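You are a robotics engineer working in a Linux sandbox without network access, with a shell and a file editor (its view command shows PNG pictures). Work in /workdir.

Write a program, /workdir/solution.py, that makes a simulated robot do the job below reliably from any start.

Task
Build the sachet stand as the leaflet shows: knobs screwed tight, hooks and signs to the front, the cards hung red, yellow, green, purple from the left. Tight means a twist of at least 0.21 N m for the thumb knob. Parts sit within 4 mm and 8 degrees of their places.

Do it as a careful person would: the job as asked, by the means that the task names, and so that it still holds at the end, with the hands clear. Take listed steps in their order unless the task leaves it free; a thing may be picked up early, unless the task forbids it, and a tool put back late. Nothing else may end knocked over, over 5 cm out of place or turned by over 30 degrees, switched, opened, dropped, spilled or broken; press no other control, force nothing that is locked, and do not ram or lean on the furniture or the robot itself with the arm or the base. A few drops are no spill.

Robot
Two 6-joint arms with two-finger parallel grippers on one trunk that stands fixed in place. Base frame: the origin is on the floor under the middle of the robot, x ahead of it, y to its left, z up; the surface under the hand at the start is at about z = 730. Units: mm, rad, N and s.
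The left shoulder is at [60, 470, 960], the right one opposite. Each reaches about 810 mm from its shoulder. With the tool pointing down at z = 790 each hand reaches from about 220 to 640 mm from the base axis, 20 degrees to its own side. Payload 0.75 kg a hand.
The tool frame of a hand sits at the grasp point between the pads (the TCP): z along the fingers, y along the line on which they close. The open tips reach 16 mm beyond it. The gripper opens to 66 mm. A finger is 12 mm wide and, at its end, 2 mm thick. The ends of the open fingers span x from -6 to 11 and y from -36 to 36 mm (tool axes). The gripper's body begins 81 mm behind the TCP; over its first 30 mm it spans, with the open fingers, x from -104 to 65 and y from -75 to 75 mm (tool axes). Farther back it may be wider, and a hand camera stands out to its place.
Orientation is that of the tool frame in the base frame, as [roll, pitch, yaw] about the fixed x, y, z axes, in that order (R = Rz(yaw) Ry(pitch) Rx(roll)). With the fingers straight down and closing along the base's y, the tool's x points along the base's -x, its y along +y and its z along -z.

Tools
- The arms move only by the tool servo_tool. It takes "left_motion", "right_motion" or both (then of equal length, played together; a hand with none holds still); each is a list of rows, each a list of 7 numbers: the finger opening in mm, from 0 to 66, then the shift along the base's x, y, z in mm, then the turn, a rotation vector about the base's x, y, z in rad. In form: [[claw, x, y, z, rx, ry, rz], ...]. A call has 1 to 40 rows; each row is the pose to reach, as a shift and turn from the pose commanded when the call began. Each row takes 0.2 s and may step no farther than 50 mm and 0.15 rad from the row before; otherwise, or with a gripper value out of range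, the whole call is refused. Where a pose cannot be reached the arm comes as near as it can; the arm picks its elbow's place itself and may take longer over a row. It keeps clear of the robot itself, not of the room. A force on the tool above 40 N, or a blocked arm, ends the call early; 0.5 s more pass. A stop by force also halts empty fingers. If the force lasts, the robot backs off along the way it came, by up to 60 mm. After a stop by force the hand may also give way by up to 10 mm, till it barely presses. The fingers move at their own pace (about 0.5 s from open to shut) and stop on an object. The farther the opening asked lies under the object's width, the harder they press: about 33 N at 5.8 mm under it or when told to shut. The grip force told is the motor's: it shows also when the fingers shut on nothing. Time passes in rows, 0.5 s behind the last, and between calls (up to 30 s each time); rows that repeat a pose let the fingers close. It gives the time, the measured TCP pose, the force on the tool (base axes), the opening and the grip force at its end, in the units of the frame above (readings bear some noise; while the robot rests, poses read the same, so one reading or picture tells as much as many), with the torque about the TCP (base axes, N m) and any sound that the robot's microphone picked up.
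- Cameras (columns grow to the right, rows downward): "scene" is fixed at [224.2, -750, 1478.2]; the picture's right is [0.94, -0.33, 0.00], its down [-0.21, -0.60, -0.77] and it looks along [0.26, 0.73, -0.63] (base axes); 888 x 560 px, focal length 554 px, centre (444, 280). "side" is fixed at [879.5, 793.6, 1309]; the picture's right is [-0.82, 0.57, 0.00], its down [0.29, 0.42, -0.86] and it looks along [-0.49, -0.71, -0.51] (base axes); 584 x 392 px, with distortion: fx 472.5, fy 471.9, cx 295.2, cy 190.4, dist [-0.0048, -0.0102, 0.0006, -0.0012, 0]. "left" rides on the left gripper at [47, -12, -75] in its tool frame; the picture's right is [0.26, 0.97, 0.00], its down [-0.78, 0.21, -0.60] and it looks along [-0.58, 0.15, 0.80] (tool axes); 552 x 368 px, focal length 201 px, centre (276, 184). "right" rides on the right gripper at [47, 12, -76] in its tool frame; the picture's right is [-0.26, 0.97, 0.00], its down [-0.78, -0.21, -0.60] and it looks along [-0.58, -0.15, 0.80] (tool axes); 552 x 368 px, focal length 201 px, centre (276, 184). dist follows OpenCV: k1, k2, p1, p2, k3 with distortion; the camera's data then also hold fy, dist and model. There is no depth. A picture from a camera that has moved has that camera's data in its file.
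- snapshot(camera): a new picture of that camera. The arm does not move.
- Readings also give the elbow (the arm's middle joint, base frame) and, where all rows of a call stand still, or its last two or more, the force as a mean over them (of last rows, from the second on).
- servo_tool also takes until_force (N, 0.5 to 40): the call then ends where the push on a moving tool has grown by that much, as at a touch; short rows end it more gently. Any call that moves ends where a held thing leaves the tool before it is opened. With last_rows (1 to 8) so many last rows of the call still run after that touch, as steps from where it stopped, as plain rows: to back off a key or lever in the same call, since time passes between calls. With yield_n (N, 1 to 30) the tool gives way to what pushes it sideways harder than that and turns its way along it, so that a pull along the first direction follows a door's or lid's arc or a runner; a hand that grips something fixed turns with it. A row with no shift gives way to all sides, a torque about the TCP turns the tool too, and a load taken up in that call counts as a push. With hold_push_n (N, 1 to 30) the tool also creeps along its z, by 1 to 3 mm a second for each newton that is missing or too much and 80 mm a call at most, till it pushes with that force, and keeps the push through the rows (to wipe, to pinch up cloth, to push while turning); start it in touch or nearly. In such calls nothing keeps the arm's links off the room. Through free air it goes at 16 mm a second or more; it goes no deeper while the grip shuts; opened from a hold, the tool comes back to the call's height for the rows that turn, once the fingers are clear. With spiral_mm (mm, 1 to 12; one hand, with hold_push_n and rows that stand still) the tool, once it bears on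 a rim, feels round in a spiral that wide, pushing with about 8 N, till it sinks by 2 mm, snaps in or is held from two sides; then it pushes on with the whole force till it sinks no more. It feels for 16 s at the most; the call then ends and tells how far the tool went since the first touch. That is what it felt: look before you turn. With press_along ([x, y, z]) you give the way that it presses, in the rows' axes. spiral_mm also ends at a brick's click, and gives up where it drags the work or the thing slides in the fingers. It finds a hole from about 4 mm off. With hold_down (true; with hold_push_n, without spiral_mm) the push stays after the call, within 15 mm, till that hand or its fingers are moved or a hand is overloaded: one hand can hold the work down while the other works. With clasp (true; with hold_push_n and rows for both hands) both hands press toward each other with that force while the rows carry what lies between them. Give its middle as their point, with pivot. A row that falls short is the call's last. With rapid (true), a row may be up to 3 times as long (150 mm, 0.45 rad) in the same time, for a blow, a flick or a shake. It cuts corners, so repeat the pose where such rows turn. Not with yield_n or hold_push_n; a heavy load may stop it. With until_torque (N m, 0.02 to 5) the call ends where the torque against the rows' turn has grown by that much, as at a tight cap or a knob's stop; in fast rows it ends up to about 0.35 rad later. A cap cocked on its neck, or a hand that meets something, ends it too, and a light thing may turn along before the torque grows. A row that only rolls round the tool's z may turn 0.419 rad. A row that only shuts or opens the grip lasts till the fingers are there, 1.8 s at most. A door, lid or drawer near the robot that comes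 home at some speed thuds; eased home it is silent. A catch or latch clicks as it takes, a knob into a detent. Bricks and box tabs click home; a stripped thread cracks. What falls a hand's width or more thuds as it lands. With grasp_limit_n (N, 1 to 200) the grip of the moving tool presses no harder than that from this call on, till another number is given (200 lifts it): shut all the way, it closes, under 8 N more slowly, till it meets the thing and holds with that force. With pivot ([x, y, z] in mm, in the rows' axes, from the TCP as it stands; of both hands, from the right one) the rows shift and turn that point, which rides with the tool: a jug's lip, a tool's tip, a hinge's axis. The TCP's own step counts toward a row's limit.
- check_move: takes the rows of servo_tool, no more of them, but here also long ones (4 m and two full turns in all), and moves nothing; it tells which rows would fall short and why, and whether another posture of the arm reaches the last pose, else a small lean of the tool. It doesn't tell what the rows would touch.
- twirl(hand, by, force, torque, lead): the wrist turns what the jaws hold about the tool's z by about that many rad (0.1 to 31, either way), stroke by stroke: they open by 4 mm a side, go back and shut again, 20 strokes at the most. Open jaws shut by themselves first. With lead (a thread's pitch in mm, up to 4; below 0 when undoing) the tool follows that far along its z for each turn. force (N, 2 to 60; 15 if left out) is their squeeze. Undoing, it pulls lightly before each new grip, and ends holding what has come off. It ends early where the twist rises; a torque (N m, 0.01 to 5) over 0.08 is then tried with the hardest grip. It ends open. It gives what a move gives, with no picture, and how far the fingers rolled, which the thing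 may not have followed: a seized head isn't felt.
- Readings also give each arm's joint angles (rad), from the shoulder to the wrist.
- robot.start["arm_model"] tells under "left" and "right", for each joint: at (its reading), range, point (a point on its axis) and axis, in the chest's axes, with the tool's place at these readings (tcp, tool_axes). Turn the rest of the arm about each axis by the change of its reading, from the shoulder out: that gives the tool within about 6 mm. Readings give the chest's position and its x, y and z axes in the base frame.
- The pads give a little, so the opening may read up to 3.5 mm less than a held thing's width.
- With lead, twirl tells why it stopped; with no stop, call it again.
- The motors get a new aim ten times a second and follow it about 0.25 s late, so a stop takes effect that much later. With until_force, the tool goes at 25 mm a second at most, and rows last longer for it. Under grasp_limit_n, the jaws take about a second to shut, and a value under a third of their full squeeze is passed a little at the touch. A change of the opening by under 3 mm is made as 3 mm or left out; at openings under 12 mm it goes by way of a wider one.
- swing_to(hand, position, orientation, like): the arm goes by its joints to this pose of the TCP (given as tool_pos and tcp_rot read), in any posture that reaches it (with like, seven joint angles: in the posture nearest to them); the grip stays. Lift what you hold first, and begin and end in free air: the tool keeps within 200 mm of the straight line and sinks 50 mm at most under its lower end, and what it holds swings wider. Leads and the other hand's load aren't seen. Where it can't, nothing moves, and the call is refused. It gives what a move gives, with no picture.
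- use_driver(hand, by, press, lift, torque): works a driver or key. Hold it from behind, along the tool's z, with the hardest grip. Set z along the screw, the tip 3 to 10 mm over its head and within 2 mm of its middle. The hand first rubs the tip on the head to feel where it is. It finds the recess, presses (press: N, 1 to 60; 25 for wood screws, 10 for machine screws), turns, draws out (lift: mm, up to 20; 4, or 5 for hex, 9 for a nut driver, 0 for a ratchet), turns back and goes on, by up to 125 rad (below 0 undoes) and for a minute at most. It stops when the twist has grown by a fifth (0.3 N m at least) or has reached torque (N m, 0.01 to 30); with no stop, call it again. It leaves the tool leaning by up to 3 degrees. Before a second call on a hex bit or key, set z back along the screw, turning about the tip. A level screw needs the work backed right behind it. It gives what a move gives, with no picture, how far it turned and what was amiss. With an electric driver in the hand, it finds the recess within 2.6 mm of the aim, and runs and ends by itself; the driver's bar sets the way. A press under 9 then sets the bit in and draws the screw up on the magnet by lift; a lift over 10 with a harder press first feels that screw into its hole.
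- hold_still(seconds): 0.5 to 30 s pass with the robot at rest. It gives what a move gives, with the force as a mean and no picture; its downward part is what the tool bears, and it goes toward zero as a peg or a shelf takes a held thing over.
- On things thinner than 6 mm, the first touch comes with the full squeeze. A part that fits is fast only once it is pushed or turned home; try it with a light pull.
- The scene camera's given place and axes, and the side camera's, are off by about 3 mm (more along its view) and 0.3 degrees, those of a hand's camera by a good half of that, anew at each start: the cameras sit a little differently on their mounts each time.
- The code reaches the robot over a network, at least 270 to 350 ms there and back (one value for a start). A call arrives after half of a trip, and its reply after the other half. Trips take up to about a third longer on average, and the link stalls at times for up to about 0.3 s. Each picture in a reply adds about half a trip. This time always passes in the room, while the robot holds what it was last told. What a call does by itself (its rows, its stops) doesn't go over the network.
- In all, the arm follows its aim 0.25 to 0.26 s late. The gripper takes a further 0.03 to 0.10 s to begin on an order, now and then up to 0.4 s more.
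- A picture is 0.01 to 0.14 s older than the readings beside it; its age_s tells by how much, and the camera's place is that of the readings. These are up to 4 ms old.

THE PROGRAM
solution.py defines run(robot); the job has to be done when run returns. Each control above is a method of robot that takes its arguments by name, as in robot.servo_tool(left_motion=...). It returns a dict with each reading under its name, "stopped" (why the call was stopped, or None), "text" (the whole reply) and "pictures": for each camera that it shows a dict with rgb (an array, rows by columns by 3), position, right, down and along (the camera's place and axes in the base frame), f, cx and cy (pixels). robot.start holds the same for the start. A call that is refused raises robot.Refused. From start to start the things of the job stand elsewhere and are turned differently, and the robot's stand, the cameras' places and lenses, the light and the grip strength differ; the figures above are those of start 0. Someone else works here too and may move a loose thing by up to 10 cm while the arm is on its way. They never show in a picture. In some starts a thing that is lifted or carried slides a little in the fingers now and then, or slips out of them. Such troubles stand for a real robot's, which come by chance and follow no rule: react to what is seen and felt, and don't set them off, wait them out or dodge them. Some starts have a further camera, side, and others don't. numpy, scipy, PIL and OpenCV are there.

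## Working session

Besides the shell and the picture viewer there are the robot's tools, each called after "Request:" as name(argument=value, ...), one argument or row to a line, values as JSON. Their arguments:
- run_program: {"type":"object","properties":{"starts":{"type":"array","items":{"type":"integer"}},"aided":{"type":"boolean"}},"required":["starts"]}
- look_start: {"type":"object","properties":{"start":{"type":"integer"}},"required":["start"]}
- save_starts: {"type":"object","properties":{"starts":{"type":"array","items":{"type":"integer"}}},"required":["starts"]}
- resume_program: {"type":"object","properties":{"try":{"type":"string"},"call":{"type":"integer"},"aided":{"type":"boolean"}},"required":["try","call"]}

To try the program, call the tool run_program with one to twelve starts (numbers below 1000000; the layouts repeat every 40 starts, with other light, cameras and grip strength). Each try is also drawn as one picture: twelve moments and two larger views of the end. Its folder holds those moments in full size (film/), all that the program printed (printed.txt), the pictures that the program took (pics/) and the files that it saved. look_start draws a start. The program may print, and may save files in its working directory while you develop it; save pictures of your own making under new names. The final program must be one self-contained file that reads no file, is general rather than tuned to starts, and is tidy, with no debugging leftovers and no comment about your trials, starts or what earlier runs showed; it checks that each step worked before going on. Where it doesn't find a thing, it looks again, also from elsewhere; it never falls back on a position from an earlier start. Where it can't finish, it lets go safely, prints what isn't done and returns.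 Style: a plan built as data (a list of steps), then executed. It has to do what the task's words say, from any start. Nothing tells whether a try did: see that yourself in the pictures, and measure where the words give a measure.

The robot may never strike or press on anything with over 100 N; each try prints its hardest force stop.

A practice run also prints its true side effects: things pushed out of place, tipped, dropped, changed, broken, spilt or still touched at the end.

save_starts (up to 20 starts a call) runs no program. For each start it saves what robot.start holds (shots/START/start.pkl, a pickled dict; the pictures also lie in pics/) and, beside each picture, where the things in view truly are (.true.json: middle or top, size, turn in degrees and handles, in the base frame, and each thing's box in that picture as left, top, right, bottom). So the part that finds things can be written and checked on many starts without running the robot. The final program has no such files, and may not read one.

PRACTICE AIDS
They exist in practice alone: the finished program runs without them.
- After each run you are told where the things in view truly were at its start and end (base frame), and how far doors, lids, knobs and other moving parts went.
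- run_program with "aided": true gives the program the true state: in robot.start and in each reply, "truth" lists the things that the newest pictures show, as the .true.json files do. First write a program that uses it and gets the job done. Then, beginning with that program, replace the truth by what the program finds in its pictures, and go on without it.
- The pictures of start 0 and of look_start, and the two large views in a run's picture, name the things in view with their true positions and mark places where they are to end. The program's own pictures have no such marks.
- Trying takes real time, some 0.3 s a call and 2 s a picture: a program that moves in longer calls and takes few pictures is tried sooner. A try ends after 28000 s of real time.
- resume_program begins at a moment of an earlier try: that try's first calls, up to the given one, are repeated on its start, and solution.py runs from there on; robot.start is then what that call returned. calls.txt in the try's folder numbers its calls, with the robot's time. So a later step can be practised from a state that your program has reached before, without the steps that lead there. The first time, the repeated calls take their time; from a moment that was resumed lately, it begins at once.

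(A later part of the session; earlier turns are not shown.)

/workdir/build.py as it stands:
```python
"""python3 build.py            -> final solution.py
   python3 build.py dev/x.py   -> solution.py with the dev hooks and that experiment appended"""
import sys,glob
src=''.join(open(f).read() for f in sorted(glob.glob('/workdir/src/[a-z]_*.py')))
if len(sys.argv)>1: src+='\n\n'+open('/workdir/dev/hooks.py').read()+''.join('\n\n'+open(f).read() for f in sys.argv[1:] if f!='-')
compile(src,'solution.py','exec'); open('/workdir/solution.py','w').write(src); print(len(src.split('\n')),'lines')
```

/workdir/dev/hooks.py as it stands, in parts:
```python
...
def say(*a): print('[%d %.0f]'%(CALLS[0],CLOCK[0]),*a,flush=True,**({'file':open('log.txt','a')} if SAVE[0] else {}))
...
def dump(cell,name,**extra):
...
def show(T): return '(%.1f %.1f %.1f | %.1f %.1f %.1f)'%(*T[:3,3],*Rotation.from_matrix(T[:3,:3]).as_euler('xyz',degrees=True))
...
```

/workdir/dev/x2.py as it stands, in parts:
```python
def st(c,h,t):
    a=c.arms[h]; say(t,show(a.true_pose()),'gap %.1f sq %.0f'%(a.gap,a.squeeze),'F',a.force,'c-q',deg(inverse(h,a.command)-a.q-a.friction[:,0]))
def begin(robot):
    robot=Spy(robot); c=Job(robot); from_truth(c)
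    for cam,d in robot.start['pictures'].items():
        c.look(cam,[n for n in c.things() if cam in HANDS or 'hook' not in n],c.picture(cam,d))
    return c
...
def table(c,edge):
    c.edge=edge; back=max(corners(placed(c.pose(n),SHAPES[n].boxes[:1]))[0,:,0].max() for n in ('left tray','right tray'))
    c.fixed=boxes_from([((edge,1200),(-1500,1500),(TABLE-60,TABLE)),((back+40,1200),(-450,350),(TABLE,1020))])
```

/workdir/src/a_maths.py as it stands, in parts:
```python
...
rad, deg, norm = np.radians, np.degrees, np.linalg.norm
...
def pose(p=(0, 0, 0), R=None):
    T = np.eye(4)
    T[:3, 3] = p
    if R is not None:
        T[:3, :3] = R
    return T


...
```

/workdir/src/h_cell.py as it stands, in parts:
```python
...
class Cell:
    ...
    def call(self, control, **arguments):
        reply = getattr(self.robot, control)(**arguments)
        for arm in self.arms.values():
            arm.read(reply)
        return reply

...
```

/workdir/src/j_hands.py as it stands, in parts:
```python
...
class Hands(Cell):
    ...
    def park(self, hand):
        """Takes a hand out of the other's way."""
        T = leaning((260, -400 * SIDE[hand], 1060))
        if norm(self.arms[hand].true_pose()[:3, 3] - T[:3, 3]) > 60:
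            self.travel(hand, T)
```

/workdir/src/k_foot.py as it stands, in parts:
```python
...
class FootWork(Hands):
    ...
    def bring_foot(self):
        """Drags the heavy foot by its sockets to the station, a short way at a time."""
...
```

```bash
cd /workdir; cat src/g_arm.py src/h_cell.py src/j_hands.py
```

```text
# ---------------------------------------------------------------- one arm: its errors and its friction

OFFSET_DOUBT = rad([1.3, 1.3, 1.6, 3, 3, 3])
FLEX_DOUBT = rad([0, 1.0, 1.0, 0.8, 0.8, 0])
WANDER = rad([0.22, 0.22, 0.28, 0.5, 0.5, 0.5])
USUAL_PLAY = rad([0.2, 1.2, 0.4, 0.2, 0.2, 0.15])
SLIP = rad(0.17)


def read_pose(reading, hand):
    return pose(reading[hand + "_tool_pos"], Rotation.from_euler("xyz", reading[hand + "_tcp_rot"]).as_matrix())


def camera_pose(data):
    return pose(data["position"], Rotation.from_matrix(np.c_[data["right"], data["down"], data["along"]]).as_matrix())


class Arm:
    """The readings q are off from the true joint angles by errors that the pictures bring to light.

    A moving joint comes to rest short of its command by a centre value, plus or minus its play; both are learnt.
    """

    def __init__(self, hand, estimate, start):
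        self.hand, self.tool, self.estimate = hand, hand + " tool", estimate
        self.columns = estimate.grow(np.r_[OFFSET_DOUBT, FLEX_DOUBT, WANDER, 1.5, 1.5, 1.5])
        self.errors = np.zeros(21)
        estimate.arms[self.tool] = self
        self.q, self.load = None, None
        self.read(start)
        self.command, self.in_step = read_pose(start, hand), False
        self.opening, self.held = self.gap, None
        self.friction = np.c_[np.zeros(6), USUAL_PLAY]
        self.friction_doubt = np.array([np.diag([rad(0.6), 0.5 * p]) ** 2 for p in USUAL_PLAY])

    def read(self, reading):
        angles = np.array(reading[self.hand + "_joint angles"])[[0, 1, 3, 4, 5, 6]]
        other = inverse(self.hand, read_pose(reading, self.hand))
        self.note(angles + (other - angles) / 2 * (np.abs(other - angles).max() < 0.01))
        self.gap, self.squeeze = reading[self.hand + "_finger_gap"], reading[self.hand + "_grasp_force"]
        self.force = np.array(reading[self.hand + "_wrist_force"])

    def note(self, q):
        """Takes a new reading; the farther the joints went, the less is known of their passing errors."""
        if self.q is not None:
            way = np.abs(q - self.q)
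            keep = np.exp(-(way.sum() / 6 + way) / 1.2 - 0.04 * np.minimum(way / rad(0.5), 1) - 0.002)
            rows, P = slice(self.columns.start + 12, self.columns.start + 18), self.estimate.P
            P[rows] *= keep[:, None]
            P[:, rows] *= keep
            P[rows, rows] += np.diag(WANDER ** 2 * (1 - keep ** 2))
            self.errors[12:18] *= keep
        self.q, self.load = q, gravity_load(self.hand, q)

    def deviation(self, load, errors):
        return errors[:6] + errors[6:12] * load + errors[12:18]

    def true_pose(self, step=None):
        errors = self.errors if step is None else self.errors + step[self.columns]
        return shifted(forward(self.hand, self.q + self.deviation(self.load, errors)), errors[18:])

    def twists(self):
        J = jacobian(self.hand, self.q + self.deviation(self.load, self.errors), -self.errors[18:])
        return np.hstack([J, J * self.load, J, np.eye(6)[:, :3]])

    def solve(self, T):
        """The readings at which the tool truly has this pose."""
        q = inverse(self.hand, shifted(T, -self.errors[18:]))
        return q - self.deviation(gravity_load(self.hand, q), self.errors)

    def pose_at(self, q):
        return shifted(forward(self.hand, q + self.deviation(gravity_load(self.hand, q), self.errors)), self.errors[18:])

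    def boxes(self, q, gap):
        """The room that the arm truly takes at these readings; the gripper's boxes come first."""
        upper, fore, tool = links(self.hand, q + self.deviation(self.load, self.errors))[:3]
        parts = [placed(tool, gripper_boxes(gap)), placed(fore, FOREARM_BOXES), placed(upper, UPPER_ARM_BOXES)]
        if self.held:
            parts.append(placed(tool @ self.estimate.relative(self.held, self.tool), SHAPES[self.held].boxes))
        return placed(pose(self.errors[18:]), np.concatenate(parts))

    def commands(self, path):
        """Joint commands under which the readings follow a path, and the way each joint was going at its end."""
        path, ways, way = np.array(path), [], np.zeros(6)
        steps = np.diff(path, axis=0, prepend=[self.q])
        moving = np.abs(steps).sum(0) > 0.6 * SLIP
        for step in steps:
            way = np.where(moving & (np.abs(step) > 1e-5), np.sign(step), way)
            ways.append(way)
        return path + self.friction[:, 0] + np.array(ways) * self.friction[:, 1], way

    def learn(self, before, command, way):
        """Corrects the friction figures by where a free move came to rest."""
        travel = self.q - before
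        for j in range(6):
            drift = np.abs(travel).sum() * np.array([rad(0.5), 0.12 * self.friction[j, 1]])
            C = self.friction_doubt[j] + np.diag(np.minimum(drift, rad(0.7)) ** 2 + rad(0.02) ** 2)
            a = np.array([1, way[j]])
            misfit = command[j] - self.q[j] - a @ self.friction[j]
            if way[j] and (abs(travel[j]) > SLIP or misfit * way[j] > 0):
                gain = C @ a / (a @ C @ a + SLIP ** 2)
                self.friction[j] += gain * np.clip(misfit, -rad(2), rad(2))
                C = C - np.outer(gain, a @ C)
            self.friction_doubt[j] = C
        self.friction[:, 1] = np.clip(self.friction[:, 1], 0.2 * USUAL_PLAY, 3 * USUAL_PLAY)

    def fewest_joints(self, T, point, tolerance):
        """Readings that bring the tool near a close pose. Each joint that moves slips a little, so few are moved.

        The tolerance is a matrix that scales the misfit of the point and of the turn to one.
        """
        now = self.true_pose()
        wanted = tolerance @ np.r_[apply(T, point) - apply(now, point), difference(now, T)[1]]
        J = tolerance @ jacobian(self.hand, self.q, apply(forward(self.hand, self.q), point))
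        best, least = np.zeros(6), wanted @ wanted
        for code in range(1, 64):
            chosen = np.array([code >> j & 1 for j in range(6)], bool)
            step = np.zeros(6)
            step[chosen] = np.linalg.solve(J[:, chosen].T @ J[:, chosen] + 1e-3 * np.eye(chosen.sum()), J[:, chosen].T @ wanted)
            cost = np.sum((wanted - J @ step) ** 2) + SLIP ** 2 * np.sum(J[:, chosen] ** 2)
            if cost < least and np.abs(step[chosen]).min() > 0.8 * SLIP:
                best, least = step, cost
        return self.q + best, float(np.sqrt(wanted @ wanted))


# ---------------------------------------------------------------- moving and looking

class Trouble(Exception):
    """A step did not go as it should."""


def tolerance(across, along, tilt, spin=None, axis=Z):
    """A matrix that scales a misfit to one: mm across and along an axis, degrees away from it and about it."""
    lengthwise = np.outer(unit(axis), unit(axis))
    crosswise, out = np.eye(3) - lengthwise, np.zeros((6, 6))
    out[:3, :3] = crosswise / across + lengthwise / along
    out[3:, 3:] = crosswise / rad(tilt) + lengthwise / rad(tilt if spin is None else spin)
    return out


def between(A, B, share, point=(0, 0, 0)):
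    """A pose on the way from A to B, along which a point that rides with them goes straight."""
    R = turn(share * difference(A, B)[1]) @ A[:3, :3]
    return pose((1 - share) * apply(A, point) + share * apply(B, point) - R @ np.asarray(point, float), R)


class Cell:
    """The robot, and the estimate of it and of the things around it."""

    def __init__(self, robot):
        self.robot, self.estimate = robot, Estimate()
        self.arms = {hand: Arm(hand, self.estimate, robot.start) for hand in HANDS}
        self.grey, self.fixed = {}, boxes_from([((150, 1200), (-1500, 1500), (TABLE - 60, TABLE))])
        self.random = np.random.default_rng(1)
        for camera, data in robot.start["pictures"].items():
            self.grey[camera] = grey_level(data["rgb"])
            if camera in HANDS:
                self.calibrate(self.arms[camera], data)
            else:
                self.estimate.put(camera, None, camera_pose(data), spread(2.5, 0.25, 4.5))

    def calibrate(self, arm, data):
        """Finds where a hand's camera sits from the outline of that hand's fingers."""
        self.estimate.put(arm.hand, arm.tool, inv(arm.command) @ camera_pose(data), spread(1.6, 0.2, 2.3))
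        self.estimate.put("fingers", arm.tool, np.eye(4), spread(0.15, 0.05), fingers_shape(arm.gap))
        fit = self.estimate.fit(Picture(arm.hand, data, self.grey[arm.hand]), ["fingers"])
        if fit.share > 0.6:
            self.estimate.accept(fit)
        self.estimate.frames["fingers"].shape = None

    def pose(self, name):
        return self.estimate.pose(name)

    def things(self):
        return [name for name, frame in self.estimate.frames.items() if frame.shape and frame.shown]

    # ------------------------------------------------------------ commands

    def call(self, control, **arguments):
        reply = getattr(self.robot, control)(**arguments)
        for arm in self.arms.values():
            arm.read(reply)
        return reply

    def send(self, hand, commands, **options):
        """Plays joint commands, one a row; steps that are too long for a row are divided. Tells why it stopped early."""
        arm, poses = self.arms[hand], []
        for q in commands:
            last, T = poses[-1] if poses else arm.command, forward(hand, q)
            shift, swing = difference(last, T)
            count = int(max(norm(shift) / 48, norm(swing) / 0.145)) + 1
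            poses += [between(last, T, (i + 1) / count) for i in range(count)]
        for first in range(0, len(poses), 40):
            part = poses[first:first + 40]
            rows = [[float(v) for v in np.r_[(arm.opening, *difference(arm.command, T))]] for T in part]
            reply = self.call("servo_tool", **{hand + "_motion": rows}, **options)
            arm.command = part[-1]
            if reply["stopped"]:
                self.lose_step(hand)
                return reply["stopped"]
        return None

    def lose_step(self, hand):
        """After a call that moved the command by itself, takes it to lie where the arm rests."""
        arm = self.arms[hand]
        arm.command, arm.in_step = forward(hand, arm.q + arm.friction[:, 0]), False
        arm.friction_doubt[:, 0, 0] += rad(1.0) ** 2

    def regain_step(self, hand):
        """Sets the command anew as a whole pose. The hand must be in free air."""
        arm = self.arms[hand]
        T = forward(hand, arm.q)
        try:
            self.call("swing_to", hand=hand, position=T[:3, 3].tolist(), like=np.insert(arm.q, 2, 0).tolist(),
                      orientation=Rotation.from_matrix(T[:3, :3]).as_euler("xyz").tolist())
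        except self.robot.Refused:
            return
        arm.command, arm.in_step, arm.friction[:, 0] = T, True, 0
        arm.friction_doubt[:, 0, 0] += rad(0.6) ** 2

    def follow(self, hand, path, free=True):
        """Moves the readings along a path, then eases the command so that the joints do not creep."""
        arm = self.arms[hand]
        before, (commands, way) = arm.q, arm.commands(path)
        eased = commands[-1] - way * arm.friction[:, 1]
        stopped = self.send(hand, [*commands, commands[-1], commands[-1], eased])
        if stopped:
            raise Trouble(f"the {hand} arm was stopped: {stopped}")
        if free:
            arm.learn(before, commands[-1], way)

    def rest(self, hand, rows=1, **options):
        """Commands the arm to where it is, so that it presses on nothing; the fingers go to their opening."""
        arm = self.arms[hand]
        return self.send(hand, [arm.q + arm.friction[:, 0]] * rows, **options)

    def fingers(self, hand, opening, **options):
        arm = self.arms[hand]
        arm.opening = opening
        self.call("servo_tool", **{hand + "_motion": [[float(opening), 0, 0, 0, 0, 0, 0]] * 2}, **options)
        return arm.gap

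    def line(self, hand, T, pace=12.0, point=(0, 0, 0)):
        """Readings along the straight way to a true pose, pace mm apart."""
        arm = self.arms[hand]
        now = arm.true_pose()
        count = int(max(norm(apply(T, point) - apply(now, point)) / pace, norm(difference(now, T)[1]) / (0.006 * pace))) + 1
        path = [arm.solve(between(now, T, (i + 1) / count, point)) for i in range(count)]
        if min(map(joint_room, path)) < -0.02 or np.abs(np.diff([arm.q, *path], axis=0)).max() > 0.6:
            raise Trouble(f"the {hand} arm cannot go straight there")
        return path

    def slide(self, hand, T, pace=12.0, point=(0, 0, 0), free=True):
        self.follow(hand, self.line(hand, T, pace, point), free)

    def settle(self, hand, T, within, point=(0, 0, 0), tries=5):
        """Nudges the tool toward a close pose until its misfit is within the tolerance; gives the misfit that is left."""
        arm = self.arms[hand]
        for attempt in range(tries + 1):
            q, misfit = arm.fewest_joints(T, point, within)
            if misfit < 1 or attempt == tries or np.array_equal(q, arm.q):
                return misfit
            count = int(np.abs(q - arm.q).max() / rad(2.5)) + 1
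            self.follow(hand, np.linspace(arm.q, q, count + 1)[1:])

    # ------------------------------------------------------------ keeping clear

    def obstacles(self, hand, ignore=()):
        other = self.arms[OTHER[hand]]
        skip = {*ignore, self.arms[hand].held, other.held}
        parts = [placed(self.pose(n), SHAPES[n].boxes) for n in self.things() if n not in skip]
        return np.concatenate([self.fixed, *parts, *([] if other.hand in skip else [other.boxes(other.q, other.gap)])])

    def clearance(self, hand, path, obstacles, gap=None):
        """The least distance from the obstacles at each point of a path."""
        arm = self.arms[hand]
        boxes = np.concatenate([arm.boxes(q, arm.gap if gap is None else gap) for q in path])
        return separation(boxes, obstacles).reshape(len(path), -1).min(1)

    def joint_line(self, hand, a, b, pace):
        sweep = np.abs(b - a) @ [600, 600, 450, 200, 200, 120]
        return np.linspace(a, b, int(sweep / pace) + 2)

    def route(self, hand, goal, margin=22.0):
        """Corners of a way in joint space that keeps its distance, less so near ends that lie closer than that."""
        arm, obstacles = self.arms[hand], self.obstacles(hand)
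        ends = np.array([arm.q, goal])
        tips, room = np.array([arm.pose_at(q)[:3, 3] for q in ends]), self.clearance(hand, ends, obstacles)

        def clear(a, b):
            path = self.joint_line(hand, a, b, 25)
            away = norm(np.array([forward(hand, q)[:3, 3] for q in path])[:, None] - tips, axis=2)
            needed = np.minimum((room - 2 + 0.2 * np.maximum(away - 15, 0)).min(1), margin)
            return bool(np.all(self.clearance(hand, path, obstacles) >= needed))

        def exits(q):
            T, out = arm.pose_at(q), [q]
            inward = unit((shoulder(hand) - T[:3, 3]) * [1, 1, 0])
            for size in (50, 110, 200, 300):
                for way in (Z, -T[:3, 2], unit(Z + inward), inward, *unit(self.random.normal(size=(2, 3)) + Z + inward)):
                    via = arm.solve(shifted(T, size * way))
                    if joint_room(via) > 0.02 and np.abs(via - q).max() < 2 and clear(q, via):
                        out.append(via)
            return out

        if clear(*ends):
            return [goal]
        pairs = [(a, b) for a in exits(arm.q) for b in exits(goal)]
        pairs.sort(key=lambda p: sum(len(self.joint_line(hand, *leg, 10)) for leg in zip((arm.q, *p), (*p, goal))))
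        for a, b in pairs[1:120]:
            if clear(a, b):
                return [a, b, goal]
        raise Trouble(f"no clear way for the {hand} arm")

    def travel(self, hand, T, pace=40.0):
        """Takes the tool to a true pose by a clear way."""
        arm = self.arms[hand]
        goal = arm.solve(T)
        if joint_room(goal) < 0:
            raise Trouble(f"the {hand} arm does not reach there")
        if not arm.in_step and self.clearance(hand, [arm.q], self.obstacles(hand))[0] > 20:
            self.regain_step(hand)
        path = [arm.q]
        for corner in self.route(hand, goal):
            a, b = path[-1], corner
            if np.abs(b - a).max() > 1e-6:
                dense = np.array([forward(hand, q) for q in np.linspace(a, b, 9)])
                steps = np.array([list(map(norm, difference(A, B))) for A, B in zip(dense, dense[1:])]).sum(0)
                count = int(1.25 * max(steps[0] / pace, steps[1] / (0.0033 * pace))) + 1
                share = np.linspace(0, 1, count + 1)[1:]
                path += list(a + np.outer(share - 0.12 * np.sin(2 * np.pi * share), b - a))
        self.follow(hand, path[1:] or [goal])

    # ------------------------------------------------------------ pictures

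    def snap(self, camera):
        return self.picture(camera, self.robot.snapshot(camera=camera)["pictures"][camera])

    def picture(self, camera, data):
        """Wraps a camera's data, with the arms blocked out."""
        picture, eye = Picture(camera, data, self.grey[camera]), inv(self.pose(camera))
        for hand, arm in self.arms.items():
            if hand == camera:
                hulls = [apply(arm.true_pose(), (np.array(h) + [0, arm.gap / 2, 0]) * [1, s, 1]) for h in FINGER_OUTLINES for s in (-1, 1)]
            else:
                boxes = arm.boxes(arm.q, arm.gap)[:len(gripper_boxes(0)) + 3]
                boxes[:, 4] += 2
                hulls = corners(boxes)
            for hull in hulls:
                points = apply(eye, hull)
                if hand == camera or points[:, 2].min() > 10:
                    pixels = np.clip(picture.project(points), -9e3, 9e3).astype(np.int32)
                    cv2.fillConvexPoly(picture.blocked, cv2.convexHull(pixels), 1)
        picture.blocked = cv2.dilate(picture.blocked, np.ones((7, 7), np.uint8))
        return picture

    def look(self, camera, names, picture=None, least=0.45):
        """Fits the named things to a picture; those that it bears out correct the estimate. Gives the fit."""
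        picture = picture or self.snap(camera)
        first = fit = self.estimate.fit(picture, names)
        for _ in range(2):
            good = [n for n in fit.counts if fit.counts[n] >= 5 and fit.support[n] >= least]
            if len(good) == sum(count >= 5 for count in fit.counts.values()) or not good:
                break
            fit = self.estimate.fit(picture, good)
        if good:
            self.estimate.accept(fit)
        return Fit(fit.step, fit.shrink, fit.surprise, {**first.support, **fit.support}, {**first.counts, **fit.counts})


# ---------------------------------------------------------------- taking hold and letting go

PAD = np.array([2.5, 0, 5.0])


def grip_at(point, closing, approach):
    """The tool's pose in a thing's frame, with the middle of the pads at that point."""
    y, z = unit(closing), unit(approach)
    R = np.c_[np.cross(y, z), y, z]
    return pose(point - R @ PAD, R)


def backed(T, distance):
    return T @ pose((0, 0, -distance))


class Hands(Cell):
    def near(self, name, radius=260):
        """The things around one thing, itself first."""
        middle = self.pose(name)[:3, 3]
        return [name] + [n for n in self.things() if n != name and norm(self.pose(n)[:2, 3] - middle[:2]) < radius]

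    def reach_for(self, hand, name, grip, opening, back=40):
        """Brings the open fingers round a thing."""
        arm = self.arms[hand]
        arm.opening = opening
        self.travel(hand, backed(self.pose(name) @ grip, back + 15))
        self.look(hand, self.near(name))
        self.slide(hand, backed(self.pose(name) @ grip, back - 15))
        self.look(hand, self.near(name))
        self.settle(hand, backed(self.pose(name) @ grip, back - 15), tolerance(2, 5, 2, axis=arm.true_pose()[:3, 2]), PAD, 2)
        self.slide(hand, self.pose(name) @ grip, 8)
        self.settle(hand, self.pose(name) @ grip, tolerance(1.3, 1.5, 2, axis=arm.true_pose()[:3, 2]), PAD, 3)

    def park(self, hand):
        """Takes a hand out of the other's way."""
        T = leaning((260, -400 * SIDE[hand], 1060))
        if norm(self.arms[hand].true_pose()[:3, 3] - T[:3, 3]) > 60:
            self.travel(hand, T)
```

```bash
cd /workdir; cat src/k_foot.py src/z_job.py dev/hooks.py dev/x2.py dev/x3.py dev/core.py; ls runs
```

```text
# ---------------------------------------------------------------- bringing the foot within reach

GYRATION, STRIDE, SOCKET_GRIP = 155.0, 25.0, 34.0
LEANS = np.array([[0, 0], [1, 0], [-1, 0], [0, 1], [0, -1]]) * np.sin(rad(22))
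HOLDS = [(hand, np.array(socket, float), lean) for hand in HANDS for socket in SOCKETS for lean in LEANS]


def turned(vectors, yaw):
    c, s = np.cos(yaw), np.sin(yaw)
    return np.stack([c * vectors[..., 0] - s * vectors[..., 1], s * vectors[..., 0] + c * vectors[..., 1]], -1)


def dragged(states, sockets, shifts):
    """Where the foot (x, y, yaw) gets to when one of its sockets is pulled over the table like a pin."""
    lever = turned(sockets, states[:, 2])
    swing = (lever[:, 0] * shifts[:, 1] - lever[:, 1] * shifts[:, 0]) / (GYRATION ** 2 + (lever ** 2).sum(1))
    return np.c_[states[:, :2] + lever + shifts - turned(lever, swing), wrap(states[:, 2] + swing)]


def room_on_table(states, outlines):
    """The distance from the foot to the nearest of some rectangles, each given by its four corners."""
    own = states[:, None, :2] + turned(rectangle(0, 0, 304, 124)[None], states[:, None, 2])
    room = np.full(len(states), np.inf)
    for outline in outlines:
        sides = np.broadcast_to(unit(np.diff(outline[:3], axis=0)), (len(states), 2, 2))
        axes = np.concatenate([sides, unit(np.diff(own[:, :3], axis=1))], 1).transpose(0, 2, 1)
        a, b = own @ axes, outline @ axes
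        room = np.minimum(room, np.maximum(a.min(1) - b.max(1), b.min(1) - a.max(1)).max(1))
    return room


def drag_plan(start, holds, held, toll, graspable, arrived):
    """The cheapest row of (hold, foot state) to a good place; changes of grip and tight spots cost extra."""
    sockets = np.array([HOLDS[h][1] for h in range(len(HOLDS))])
    strides = STRIDE * ring(0, 0, 1, 12)
    seen = np.zeros((len(HOLDS), 90, 90, 90), bool)
    waiting = {}

    def queue(cost, states, hold, parents):
        waiting.setdefault(cost, []).append(np.c_[states, hold, parents])

    for hold in holds:
        queue(0 if hold == held else 8, start[None], [hold], [-1])
    reached, regripped = np.zeros((0, 5)), np.zeros(seen.shape[1:], bool)
    while waiting:
        cost = min(waiting)
        nodes = np.vstack(waiting.pop(cost))
        cells = np.floor(nodes[:, :3] / [15, 15, rad(4)]).astype(int) % 90
        keys, index = np.unique(np.ravel_multi_index((nodes[:, 3].astype(int), *cells.T), seen.shape), return_index=True)
        index = index[~seen.ravel()[keys]]
        index = index[graspable(nodes[index, :3], nodes[index, 3].astype(int))]
        tolls = toll(nodes[index, :3])
        index, tolls = index[tolls >= 0], tolls[tolls >= 0]
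        nodes, cells, numbers = nodes[index], cells[index], len(reached) + np.arange(len(index))
        hold = nodes[:, 3].astype(int)
        seen[(hold, *cells.T)] = True
        reached = np.vstack([reached, nodes])
        misfit = arrived(nodes[:, :3])
        if len(nodes) and misfit.min() < 1:
            path, number = [], numbers[misfit.argmin()]
            while number >= 0:
                path.insert(0, (int(reached[number, 3]), reached[number, :3]))
                number = int(reached[number, 4])
            return path
        for extra in set(tolls):
            each = np.repeat(np.flatnonzero(tolls == extra), len(strides))
            moved = dragged(nodes[each, :3], sockets[hold[each]], np.resize(strides, (len(each), 2)))
            queue(cost + 1 + extra, moved, hold[each], numbers[each])
        fresh = np.flatnonzero(~regripped[tuple(cells.T)])
        regripped[tuple(cells.T)] = True
        for other in range(len(HOLDS) if len(fresh) else 0):
            queue(cost + 8 + bool(HOLDS[other][2].any()), nodes[fresh, :3], np.full(len(fresh), other), numbers[fresh])
    return None


class FootWork(Hands):
    def foot_state(self):
        T = self.pose("foot")
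        return np.array([T[0, 3], T[1, 3], yaw_of(T)])

    def outlines(self):
        """What the foot must not run into on the table."""
        lying = [n for n in self.things() if "tray" in n or n != "foot" and self.estimate.frames[n].parent is None]
        return [corners(placed(self.pose(n), SHAPES[n].boxes[:1]))[0, [0, 4, 6, 2], :2] for n in lying]

    def awkwardness(self, states):
        """How ill a place suits the stand: it should face the robot, near the table's edge, each stud in a hand's reach."""
        studs = states[:, None, :2] + turned(np.array(SOCKETS, float)[None], states[:, None, 2])
        reach = np.min([norm(studs - shoulder(hand)[:2], axis=2) for hand in HANDS], 0).max(1)
        yaw = wrap(states[:, 2] + np.pi / 2)
        overhang = self.edge + 152 * np.abs(np.sin(yaw)) + 62 * np.cos(yaw) - states[:, 0]
        cost = (states[:, 0] - self.edge) + 0.4 * np.abs(states[:, 1]) + 2 * np.abs(deg(yaw)) + 4 * np.maximum(reach - 540, 0)
        return cost + 4 * np.maximum(overhang, 0) + 4 * np.maximum(6 - room_on_table(states, self.outlines()), 0)

    def least_awkwardness(self):
        x, y, yaw = np.meshgrid(self.edge + np.arange(64, 130, 6), np.arange(-300, 200, 5), rad(np.arange(-114, -65, 3)))
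        return self.awkwardness(np.c_[x.ravel(), y.ravel(), yaw.ravel()]).min()

    def socket_grips(self, hold):
        _, socket, lean = HOLDS[hold]
        approach = np.r_[lean, -np.sqrt(1 - lean @ lean)]
        return [grip_at(np.r_[socket, SOCKET_GRIP], closing, approach) for closing in (X, -X, Y, -Y) if closing @ approach == 0]

    def plan_drag(self, enough, holds, held):
        start, outlines = self.foot_state(), self.outlines()
        least = min(-8.0, room_on_table(start[None], outlines)[0] - 0.5)
        back = max(start[0] + 152 * abs(np.cos(start[2])) + 62 * abs(np.sin(start[2])) + 1, self.fixed[1, 0, 0] - self.fixed[1, 4, 0] - 10)
        tall = np.array([self.pose(n)[:2, 3] for n in self.things() if "card" in n or "post" in n])
        shoulders, sockets, leans = (np.array(v) for v in zip(*[(shoulder(h), s, lean) for h, s, lean in HOLDS]))

        def toll(states):
            depth, room = 152 * np.abs(np.cos(states[:, 2])) + 62 * np.abs(np.sin(states[:, 2])), room_on_table(states, outlines)
            inside = (states[:, 0] > np.minimum(self.edge + 40 + 0.2 * depth, start[0] - 1)) & (states[:, 0] + depth < back)
            return np.where(inside & (room > least), np.array([14, 5, 1, 0])[np.digitize(room, [-3, 3, 10])], -1)

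        def graspable(states, hold):
            point, lean = states[:, :2] + turned(sockets[hold], states[:, 2]), turned(leans[hold], states[:, 2])
            clear = norm((point - 95 * lean)[:, None] - tall, axis=2).min(1, initial=999) > 95
            return clear & (norm(point - 205 * lean - shoulders[hold, :2], axis=1) < 570)

        return drag_plan(start, holds, held, toll, graspable, lambda states: self.awkwardness(states) / enough)

    def stroke(self, hand, grip, states):
        """Readings that carry a gripped socket through as many of these foot states as the arm can."""
        arm, obstacles, path = self.arms[hand], self.obstacles(hand, ["foot", OTHER[hand]]), []
        for x, y, yaw in states:
            q = arm.solve(flat(x, y, TABLE, yaw) @ grip)
            if joint_room(q) < 0.03 or path and np.abs(q - path[-1]).max() > 0.7 or self.clearance(hand, [q], obstacles, 46)[0] < 9:
                break
            path.append(q)
        return path

    def leave_socket(self, hand):
        self.rest(hand)
        self.fingers(hand, 52)
        self.slide(hand, backed(self.arms[hand].true_pose(), 45))

    def bring_foot(self):
        """Drags the heavy foot by its sockets to the station, a short way at a time."""
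        enough, hold, grip, barred = self.least_awkwardness() + 22, None, None, set()
        for attempt in range(40):
            plan = self.plan_drag(enough + attempt, set(range(len(HOLDS))) - barred, hold)
            if plan is None:
                raise Trouble("there is no way to bring the foot within reach")
            while len(plan) > 1 and plan[0][0] != plan[1][0]:
                plan.pop(0)
            states = [state for _, state in takewhile(lambda node: node[0] == plan[0][0], plan)]
            if hold is not None and (len(plan) == 1 or plan[0][0] != hold or len(self.stroke(HOLDS[hold][0], grip, states)) < 2):
                self.leave_socket(HOLDS[hold][0])
                self.look(HOLDS[hold][0], ["foot"])
                hold = None
            if len(plan) == 1:
                return
            hand, socket, _ = HOLDS[plan[0][0]]
            if hold is None:
                grip = max(self.socket_grips(plan[0][0]), key=lambda g: self.stroke_merit(hand, g, states))
                if len(self.stroke(hand, grip, states)) < 2:
                    barred.add(plan[0][0])
                    continue
                self.park(OTHER[hand])
                self.reach_for(hand, "foot", grip, 52)
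                self.fingers(hand, 0)
                hold, barred = plan[0][0], set()
            self.pull(hand, socket, grip, states[:min(6, len(self.stroke(hand, grip, states)))])

    def stroke_merit(self, hand, grip, states):
        path = self.stroke(hand, grip, states)
        return len(path) - 0.1 * max((abs(q[5]) for q in path), default=0)

    def pull(self, hand, socket, grip, states):
        arm = self.arms[hand]
        poses = [flat(x, y, TABLE, yaw) @ grip for x, y, yaw in states]
        self.follow(hand, [arm.solve(between(a, b, share)) for a, b in zip(poses, poses[1:]) for share in (0.5, 1)], free=False)
        yaw = states[-1][2]
        x, y = apply(arm.true_pose(), PAD)[:2] - turned(socket, yaw)
        self.estimate.put("foot", None, flat(x, y, TABLE, yaw), spread(0.5, 0.05, 0.1))
        self.estimate.loosen("foot", spread(5, 0, 0, 6), pose((*socket, 0)))
        self.look(hand, ["foot"])
        self.look("scene", ["foot"])


class Job(FootWork):
    pass
# ======== dev hooks
import pickle,time,os,json,sys
np.set_printoptions(precision=2,suppress=True,linewidth=200)
CALLS=[0]; T0=time.time(); LOG=[]; CLOCK=[0]; TRUTH={}; SAVE=[True]
class Spy:
    def __init__(s,r): s._r=r; s.start=r.start; s.Refused=r.Refused; s._truth(r.start)
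    def _truth(s,r):
        t2={}
        for t in r.get('truth') or []: t2.setdefault(t['name'],[]).append(t)
        TRUTH.update(t2)
    def __getattr__(s,n):
        def f(**k):
            CALLS[0]+=1; r=getattr(s._r,n)(**k); CLOCK[0]=r.get('clock',CLOCK[0]); s._truth(r)
            odd=[l for l in r['text'].split('\n') if not l.startswith(('left_','right_','left joints','right joints','clock','chest','taken','picture','truth')) and l.strip()]
            if n!='snapshot' and (r['stopped'] or odd): say('  <%s> %s | %s'%(n,r['stopped'],' / '.join(odd)[:400]))
            return r
        return f
def say(*a): print('[%d %.0f]'%(CALLS[0],CLOCK[0]),*a,flush=True,**({'file':open('log.txt','a')} if SAVE[0] else {}))
def short(n): return n.replace(' card','').replace('left tray','LT').replace('right tray','RT').replace('hook ','h').replace('post ','p').replace('knob ','k')
def overlay(E,pic,names,step=None,k=2,gain=1.3):
    im=np.clip(255*(pic.rgb[:,:,::-1]/255.)**(1/gain),0,255).astype('uint8'); im=cv2.resize(im,None,fx=k,fy=k,interpolation=cv2.INTER_CUBIC)
    eye=inv(E.pose(pic.name,step))
    for n in names:
        s=E.sighting(pic,n,step)
        for (u,v),o in zip(pic.project(apply(eye@E.pose(n,step),s.points)),s.outline):
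            cv2.circle(im,(int(round(((u+.5)*k-.5)*16)),int(round(((v+.5)*k-.5)*16))),int(8*min(k,1.6)),(0,255,0) if o else (0,255,255),-1,cv2.LINE_AA,4)
    return im
def dump(cell,name,**extra):
    robot,cell.robot=cell.robot,None
    shapes={n:f.shape for n,f in cell.estimate.frames.items()}
    for f in cell.estimate.frames.values(): f.shape=bool(f.shape)
    frames=cell.estimate.frames; cell.estimate.frames={n:dict(f.__dict__) for n,f in frames.items()}
    d=dict(cell={k:v for k,v in cell.__dict__.items() if k not in('arms','estimate')},P=cell.estimate.P,frames=cell.estimate.frames,arms={h:{k:v for k,v in a.__dict__.items() if k!='estimate'} for h,a in cell.arms.items()},calls=CALLS[0],**extra)
    pickle.dump(d,open(name,'wb'))
    cell.estimate.frames=frames; cell.robot=robot
    for n,f in frames.items(): f.shape=shapes[n]
def load(name,robot=None,cls=None):
    d=pickle.load(open(name,'rb')); cls=cls or globals().get('Job',Cell); c=cls.__new__(cls); c.__dict__.update(d['cell']); c.robot=robot; E=c.estimate=Estimate(); E.P=d['P']
    E.frames={n:Frame(**{**f,'shape':SHAPES[n] if f['shape'] else None}) for n,f in d['frames'].items()}; c.arms={}
    for h,v in d['arms'].items():
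        a=c.arms[h]=Arm.__new__(Arm); a.__dict__.update(v); a.estimate=E; E.arms[a.tool]=a
    CALLS[0]=d['calls']; c.extra=d; return c
_look,_picture=Cell.look,Cell.picture
def picture_(s,camera,data):
    p=_picture(s,camera,data); p.data={k:v for k,v in data.items()}; p.call=CALLS[0]; return p
def look_(s,camera,names,picture=None,**k):
    picture=picture or s.snap(camera); t=time.process_time(); tag='%04d_%s'%(picture.call,camera)
    if SAVE[0]:
        os.makedirs('o',exist_ok=True)
        while os.path.exists(f'o/{tag}.jpg'): tag+='x'
        dump(s,f'o/{tag}.pkl',data={k:v for k,v in picture.data.items() if k!='rgb'},names=list(names),camera=camera,call=picture.call)
    fit=_look(s,camera,names,picture,**k)
    say('  look',camera,'z%.1f'%fit.surprise,' '.join('%s:%d/%d'%(short(n),100*fit.support[n],fit.counts[n]) for n in fit.counts if fit.counts[n]>4),'(%.1fs)'%(time.process_time()-t))
    if SAVE[0]: cv2.imwrite(f'o/{tag}.jpg',overlay(s.estimate,picture,names),[1,88])
    return fit
Cell.look,Cell.picture=look_,picture_
def show(T): return '(%.1f %.1f %.1f | %.1f %.1f %.1f)'%(*T[:3,3],*Rotation.from_matrix(T[:3,:3]).as_euler('xyz',degrees=True))
def from_truth(cell):
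    E=cell.estimate; T=TRUTH; put=lambda n,p,b,s: E.put(n,p,b,s,SHAPES[n])
    fl=lambda t,z=TABLE: flat(*t['centre'][:2],z,rad(t['yaw']))
    put('foot',None,fl(T['sachet stand foot'][0]),spread(1,.05,.1,.6))
    P=T['square post']; L=flat(*np.mean([p['centre'][:2] for p in P],0),TABLE,rad(P[0]['yaw']))
    put('left tray',None,L,spread(1,.05,.1,.6)); put('right tray',None,fl(T['spice header'][0]),spread(1,.05,.1,.6))
    for i,x in ((1,-35),(2,35)): put(f'post {i}','left tray',pose((x,0,8)),spread(.4,.5,.1,1))
    for i in range(4): put(f'hook {i+1}','left tray',pose((-30+48*i,-155,22),Rx(rad(3))),spread(.4,1.5,.4,2))
    for i,t in enumerate(T['thumb knob']): put(f'knob {i+1}','left tray',inv(L)@fl(t,TABLE+8),spread(1,.1,.1,2))
    t=T['cross bar'][0]; put('bar','left tray',inv(L)@fl(t,t['centre'][2]-7),spread(1,.5,.5,.6))
    put('plate','right tray',pose((0,-90,8)),spread(.4,1,.1,.5)); put('header','right tray',pose((0,0,8)),spread(.4,1,.1,.3))
    for c,x in (('green',-96),('red',-32),('purple',32),('yellow',96)): put(c+' card','right tray',pose((x,125,8)),spread(.5,1,.1,1))
def st(c,h,t):
    a=c.arms[h]; say(t,show(a.true_pose()),'gap %.1f sq %.0f'%(a.gap,a.squeeze),'F',a.force,'c-q',deg(inverse(h,a.command)-a.q-a.friction[:,0]))
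def begin(robot):
    robot=Spy(robot); c=Job(robot); from_truth(c)
    for cam,d in robot.start['pictures'].items():
        c.look(cam,[n for n in c.things() if cam in HANDS or 'hook' not in n],c.picture(cam,d))
    return c
def best_grip(c,h,name,grips,gap):
    a=c.arms[h]; out=[]
    for G in grips:
        q=a.solve(c.pose(name)@G)
        if joint_room(q)>0.1: out.append((min(joint_room(q),.4)+c.clearance(h,[q],c.obstacles(h,[name]),gap)[0]/50-.05*abs(q[5]),G))
    return max(out,key=lambda x:x[0])[1]
def table(c,edge):
    c.edge=edge; back=max(corners(placed(c.pose(n),SHAPES[n].boxes[:1]))[0,:,0].max() for n in ('left tray','right tray'))
    c.fixed=boxes_from([((edge,1200),(-1500,1500),(TABLE-60,TABLE)),((back+40,1200),(-450,350),(TABLE,1020))])
def run(robot):
    c=begin(robot); table(c,240); pd=c.plan_drag
    def plan(*a):
        p=pd(*a); from itertools import groupby
        say('foot',show(c.pose('foot')),p and [(k,len(list(v))-1) for k,v in groupby(x[0] for x in p)]); return p
    c.plan_drag=plan
    pl=c.pull
    def pull(hand,socket,grip,states):
        pl(hand,socket,grip,states); say('wanted',states[-1][:2],deg(states[-1][2])); st(c,hand,'pulled')
    c.pull=pull
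    c.bring_foot(); del c.plan_drag,c.pull; c.park('left'); c.park('right'); c.call('hold_still',seconds=.5)
    dump(c,'end.pkl')
import glob as _g
exec(compile(''.join(open(f).read() for f in sorted(_g.glob('/workdir/src/[a-z]_*.py')))+'\n'+open('/workdir/dev/hooks.py').read(),'core','exec'))
SAVE[0]=False
def grid(ims,cols,out):
    h=max(i.shape[0] for i in ims); w=max(i.shape[1] for i in ims); M=np.zeros((-(-len(ims)//cols)*h,cols*w,3),np.uint8)
    for k,i in enumerate(ims): M[k//cols*h:k//cols*h+i.shape[0],k%cols*w:k%cols*w+i.shape[1]]=i
    cv2.imwrite(out,M)
def label(im,t): cv2.putText(im,t,(3,14),0,0.5,(0,255,255),1); return im
def rundir(n): return _g.glob('/workdir/runs/%03d_*'%n)[0]
def replay(n,tag):
    d=rundir(n); c=load(_g.glob(f'{d}/o/{tag}*.pkl')[0]); x=c.extra
    f=_g.glob(f"{d}/pics/{x['call']:03d}_{x['camera']}.png")[0]
    data=dict(x['data'],rgb=cv2.imread(f)[:,:,::-1].copy())
    return c,c.picture(x['camera'],data),x['names']
002_start1
004_start0
005_start17
006_start10
007_start33
008_start17
009_start17
010_start17
011_start17
012_start17
```

```bash
cd /workdir; cat >> dev/x2.py <<'EOF'
def trace(name,after):
    f=getattr(Job,name)
    def g(s,*a,**k):
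        r=f(s,*a,**k); after(s,r,*a,**k); return r
    setattr(Job,name,g)
from itertools import groupby
trace('plan_drag',lambda c,p,*a: say('foot',show(c.pose('foot')),p and [(k,len(list(v))-1) for k,v in groupby(x[0] for x in p)]))
trace('pull',lambda c,r,hand,socket,grip,states: (say('wanted',states[-1][:2],deg(states[-1][2])), st(c,hand,'pulled')))
EOF
cat > dev/x3.py <<'EOF'
def run(robot):
    c=begin(robot); table(c,240)
    c.bring_foot(); c.park('left'); c.park('right'); c.call('hold_still',seconds=.5)
    dump(c,'end.pkl')
EOF
python3 build.py dev/x2.py dev/x3.py
```

```text
1494 lines
```

Request:
run_program(
  starts=[17],
  aided=true,
)

```text
start 17: the program crashed; ended at 47 s after 22 calls; force stops 1, the hardest at 46 N; side effects: sachet foot is still touched; picture: runs/013_start17/film.png
truly, at the start (base frame, mm): sachet stand foot middle [488.0, -6.0, 755.0], turned 120.0 degrees; sachet price plate middle [350.0, -316.0, 764.0], turned -90.0 degrees; cross bar middle [428.0, 418.0, 753.0], turned -1.0 degrees; square post middle [538.0, 364.0, 851.0], turned -91.0 degrees; square post middle [537.0, 294.0, 851.0], turned -91.0 degrees; display hook middle [352.0, 361.0, 754.0], turned -91.0 degrees; display hook middle [351.0, 313.0, 754.0], turned -91.0 degrees; display hook middle [351.0, 265.0, 754.0], turned -91.0 degrees; display hook middle [351.0, 217.0, 754.0], turned -91.0 degrees; spice header middle [440.0, -315.0, 769.0], turned -90.0 degrees; chilli sachet card middle [565.0, -282.0, 813.0], turned -90.0 degrees; turmeric sachet card middle [566.0, -410.0, 813.0], turned -90.0 degrees; mint sachet card middle [565.0, -218.0, 813.0], turned -90.0 degrees; masala sachet card middle [566.0, -346.0, 813.0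], turned -90.0 degrees; thumb knob middle [541.0, 229.0, 746.0], turned -91.0 degrees; thumb knob middle [471.0, 230.0, 746.0], turned -91.0 degrees
truly, at the end (base frame, mm): sachet stand foot middle [397.0, 18.0, 755.0], turned 140.0 degrees; sachet price plate middle [350.0, -316.0, 764.0], turned -90.0 degrees; cross bar middle [428.0, 418.0, 753.0], turned -1.0 degrees; square post middle [538.0, 364.0, 851.0], turned -91.0 degrees; square post middle [537.0, 294.0, 851.0], turned -91.0 degrees; display hook middle [352.0, 361.0, 754.0], turned -91.0 degrees; display hook middle [351.0, 313.0, 754.0], turned -91.0 degrees; display hook middle [351.0, 265.0, 754.0], turned -91.0 degrees; display hook middle [351.0, 217.0, 754.0], turned -91.0 degrees; spice header middle [440.0, -315.0, 769.0], turned -90.0 degrees; chilli sachet card middle [565.0, -282.0, 813.0], turned -90.0 degrees; turmeric sachet card middle [566.0, -410.0, 813.0], turned -90.0 degrees; mint sachet card middle [565.0, -218.0, 813.0], turned -90.0 degrees; masala sachet card middle [566.0, -346.0, 813.0], turned -90.0 degrees; thumb knob middle [541.0, 229.0, 746.0], turned -91.0 degrees; thumb knob middle [471.0, 230.0, 746.0], turned -91.0 degrees
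Traceback (most recent call last):
  File "solution.py", line 1492, in run
    c.bring_foot(); c.park('left'); c.park('right'); c.call('hold_still',seconds=.5)
    ~~~~~~~~~~~~^^
  File "solution.py", line 1371, in bring_foot
    self.pull(hand, socket, grip, states[:min(6, len(self.stroke(hand, grip, states)))])
    ~~~~~~~~~^^^^^^^^^^^^^^^^^^^^^^^^^^^^^^^^^^^^^^^^^^^^^^^^^^^^^^^^^^^^^^^^^^^^^^^^^^^
  File "solution.py", line 1483, in g
    r=f(s,*a,**k); after(s,r,*a,**k); return r
  File "solution.py", line 1380, in pull
    self.follow(hand, [arm.solve(between(a, b, share)) for a, b in zip(poses, poses[1:]) for share in (0.5, 1)], free=False)
    ~~~~~~~~~~~^^^^^^^^^^^^^^^^^^^^^^^^^^^^^^^^^^^^^^^^^^^^^^^^^^^^^^^^^^^^^^^^^^^^^^^^^^^^^^^^^^^^^^^^^^^^^^^^^^^^^^^^^^^^^
  File "solution.py", line 1024, in follow
    raise Trouble(f"the {hand} arm was stopped: {stopped}")
<run_path>.Trouble: the left arm was stopped: stopped in row 7 (left hand): the force on the tool passed its limit at 46 N (the readings are from after the stop); the commanded pose is now the measured one
```

```bash
cd /workdir; ./L 60; cat runs/013_start17/calls.txt | cut -c1-200 | tail -8
```

```text
/workdir/runs/013_start17
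[0 0]   look scene z4.8 foot:94/324 LT:95/217 RT:95/378 p1:95/99 p2:96/101 k1:90/27 k2:90/26 bar:75/218 plate:78/28 header:98/51 green:73/47 red:85/46 purple:77/47 yellow:93/48 (0.6s)
[0 0]   look right z4.8 foot:82/203 LT:63/117 RT:91/159 h2:50/6 h3:85/54 h4:89/56 k2:80/36 plate:95/20 header:60/5 green:73/46 red:79/34 (0.2s)
[0 0]   look left z3.5 foot:96/157 LT:74/190 RT:85/80 p1:86/82 p2:94/73 h1:100/38 h2:97/36 h3:94/38 h4:100/41 k1:94/22 k2:92/26 bar:59/257 (0.3s)
[0 0]   look side z2.6 foot:88/135 LT:94/226 RT:86/107 p1:95/101 p2:98/96 k1:59/11 k2:56/24 bar:94/253 plate:90/11 header:100/16 green:60/31 red:70/30 purple:29/28 yellow:46/26 (0.5s)
[0 0] foot (487.4 -5.7 730.1 | -0.0 0.0 120.2) [(8, 16), (12, 6), (15, 7), (3, 8)]
[5 18]   look left z2.0 foot:80/350 h4:75/56 (0.1s)
[7 20]   look left z0.5 foot:87/266 (0.1s)
[14 34]   look left z2.0 foot:89/213 (0.1s)
[15 34]   look scene z2.0 foot:91/257 (0.1s)
[15 34] wanted [396.69  11.34] 136.05675367014211
[15 34] pulled (284.3 88.4 761.9 | -179.9 21.3 47.3) gap 31.0 sq 33 F [ 5.1 -1.8 -5.1] c-q [ 0.59 -1.08 -0.16  0.28  1.22 -0.14]
[15 34] foot (407.7 22.2 730.0 | -0.0 -0.0 135.2) [(8, 13), (12, 8), (15, 6), (0, 6)]
[16 39]   <servo_tool> None | left hand out of reach, approached as far as the arm can: row 9 (row 9: the arm would meet the robot's body; short by 13.0 mm and 0.035 rad)
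[17 39]   look left z2.3 foot:69/242 (0.1s)
[18 39]   look scene z4.8 foot:85/234 (0.2s)
[18 39] wanted [345.82 -19.75] 156.7096438779847
[18 39] pulled (232.6 44.1 762.2 | -179.9 20.4 60.3) gap 30.7 sq 33 F [ 2.7 26.3  6. ] c-q [ 5.17  0.87 -3.24 -0.88 -1.97 11.34]
[18 39] foot (370.5 6.6 730.0 | -0.0 -0.0 147.9) [(8, 8), (12, 6), (15, 7), (3, 7)]
[19 43]   <servo_tool> None | left hand out of reach, approached as far as the arm can: row 5 (row 5: the arm would meet the robot's body; short by 3.0 mm and 0.017 rad)
[20 43]   look left z3.8 foot:39/262 (0.1s)
[21 43]   look scene z3.6 foot:91/230 (0.2s)
[21 43] wanted [319.34 -47.08] 168.44127336578484
[21 43] pulled (235.0 33.4 761.2 | 179.7 20.5 62.2) gap 31.0 sq 33 F [ 1.1 27.8  5.9] c-q [ 12.     4.52 -11.14 -10.56  -3.52  36.91]
[21 43] foot (373.7 2.1 730.0 | -0.0 -0.0 150.2) [(8, 7), (12, 6), (15, 7), (3, 9)]
[22 47]   <servo_tool> stopped in row 7 (left hand): the force on the tool passed its limit at 46 N (the readings are from after the stop); the commanded pose is now the measured one | stops so far: 1, the hardest at 46 N / stoppe
    self.follow(hand, [arm.solve(between(a, b, share)) for a, b in zip(poses, poses[1:]) for share in (0.5, 1)], free=False)
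    ~~~~~~~~~~~^^^^^^^^^^^^^^^^^^^^^^^^^^^^^^^^^^^^^^^^^^^^^^^^^^^^^^^^^^^^^^^^^^^^^^^^^^^^^^^^^^^^^^^^^^^^^^^^^^^^^^^^^^^^^
  File "solution.py", line 1024, in follow
    raise Trouble(f"the {hand} arm was stopped: {stopped}")
<run_path>.Trouble: the left arm was stopped: stopped in row 7 (left hand): the force on the tool passed its limit at 46 N (the readings are from after the stop); the commanded pose is now the measured one
15 35.0 s snapshot
16 38.7 s servo_tool
17 39.1 s snapshot
18 39.8 s snapshot
19 42.7 s servo_tool
20 43.1 s snapshot
21 43.8 s snapshot
22 47.0 s servo_tool
```

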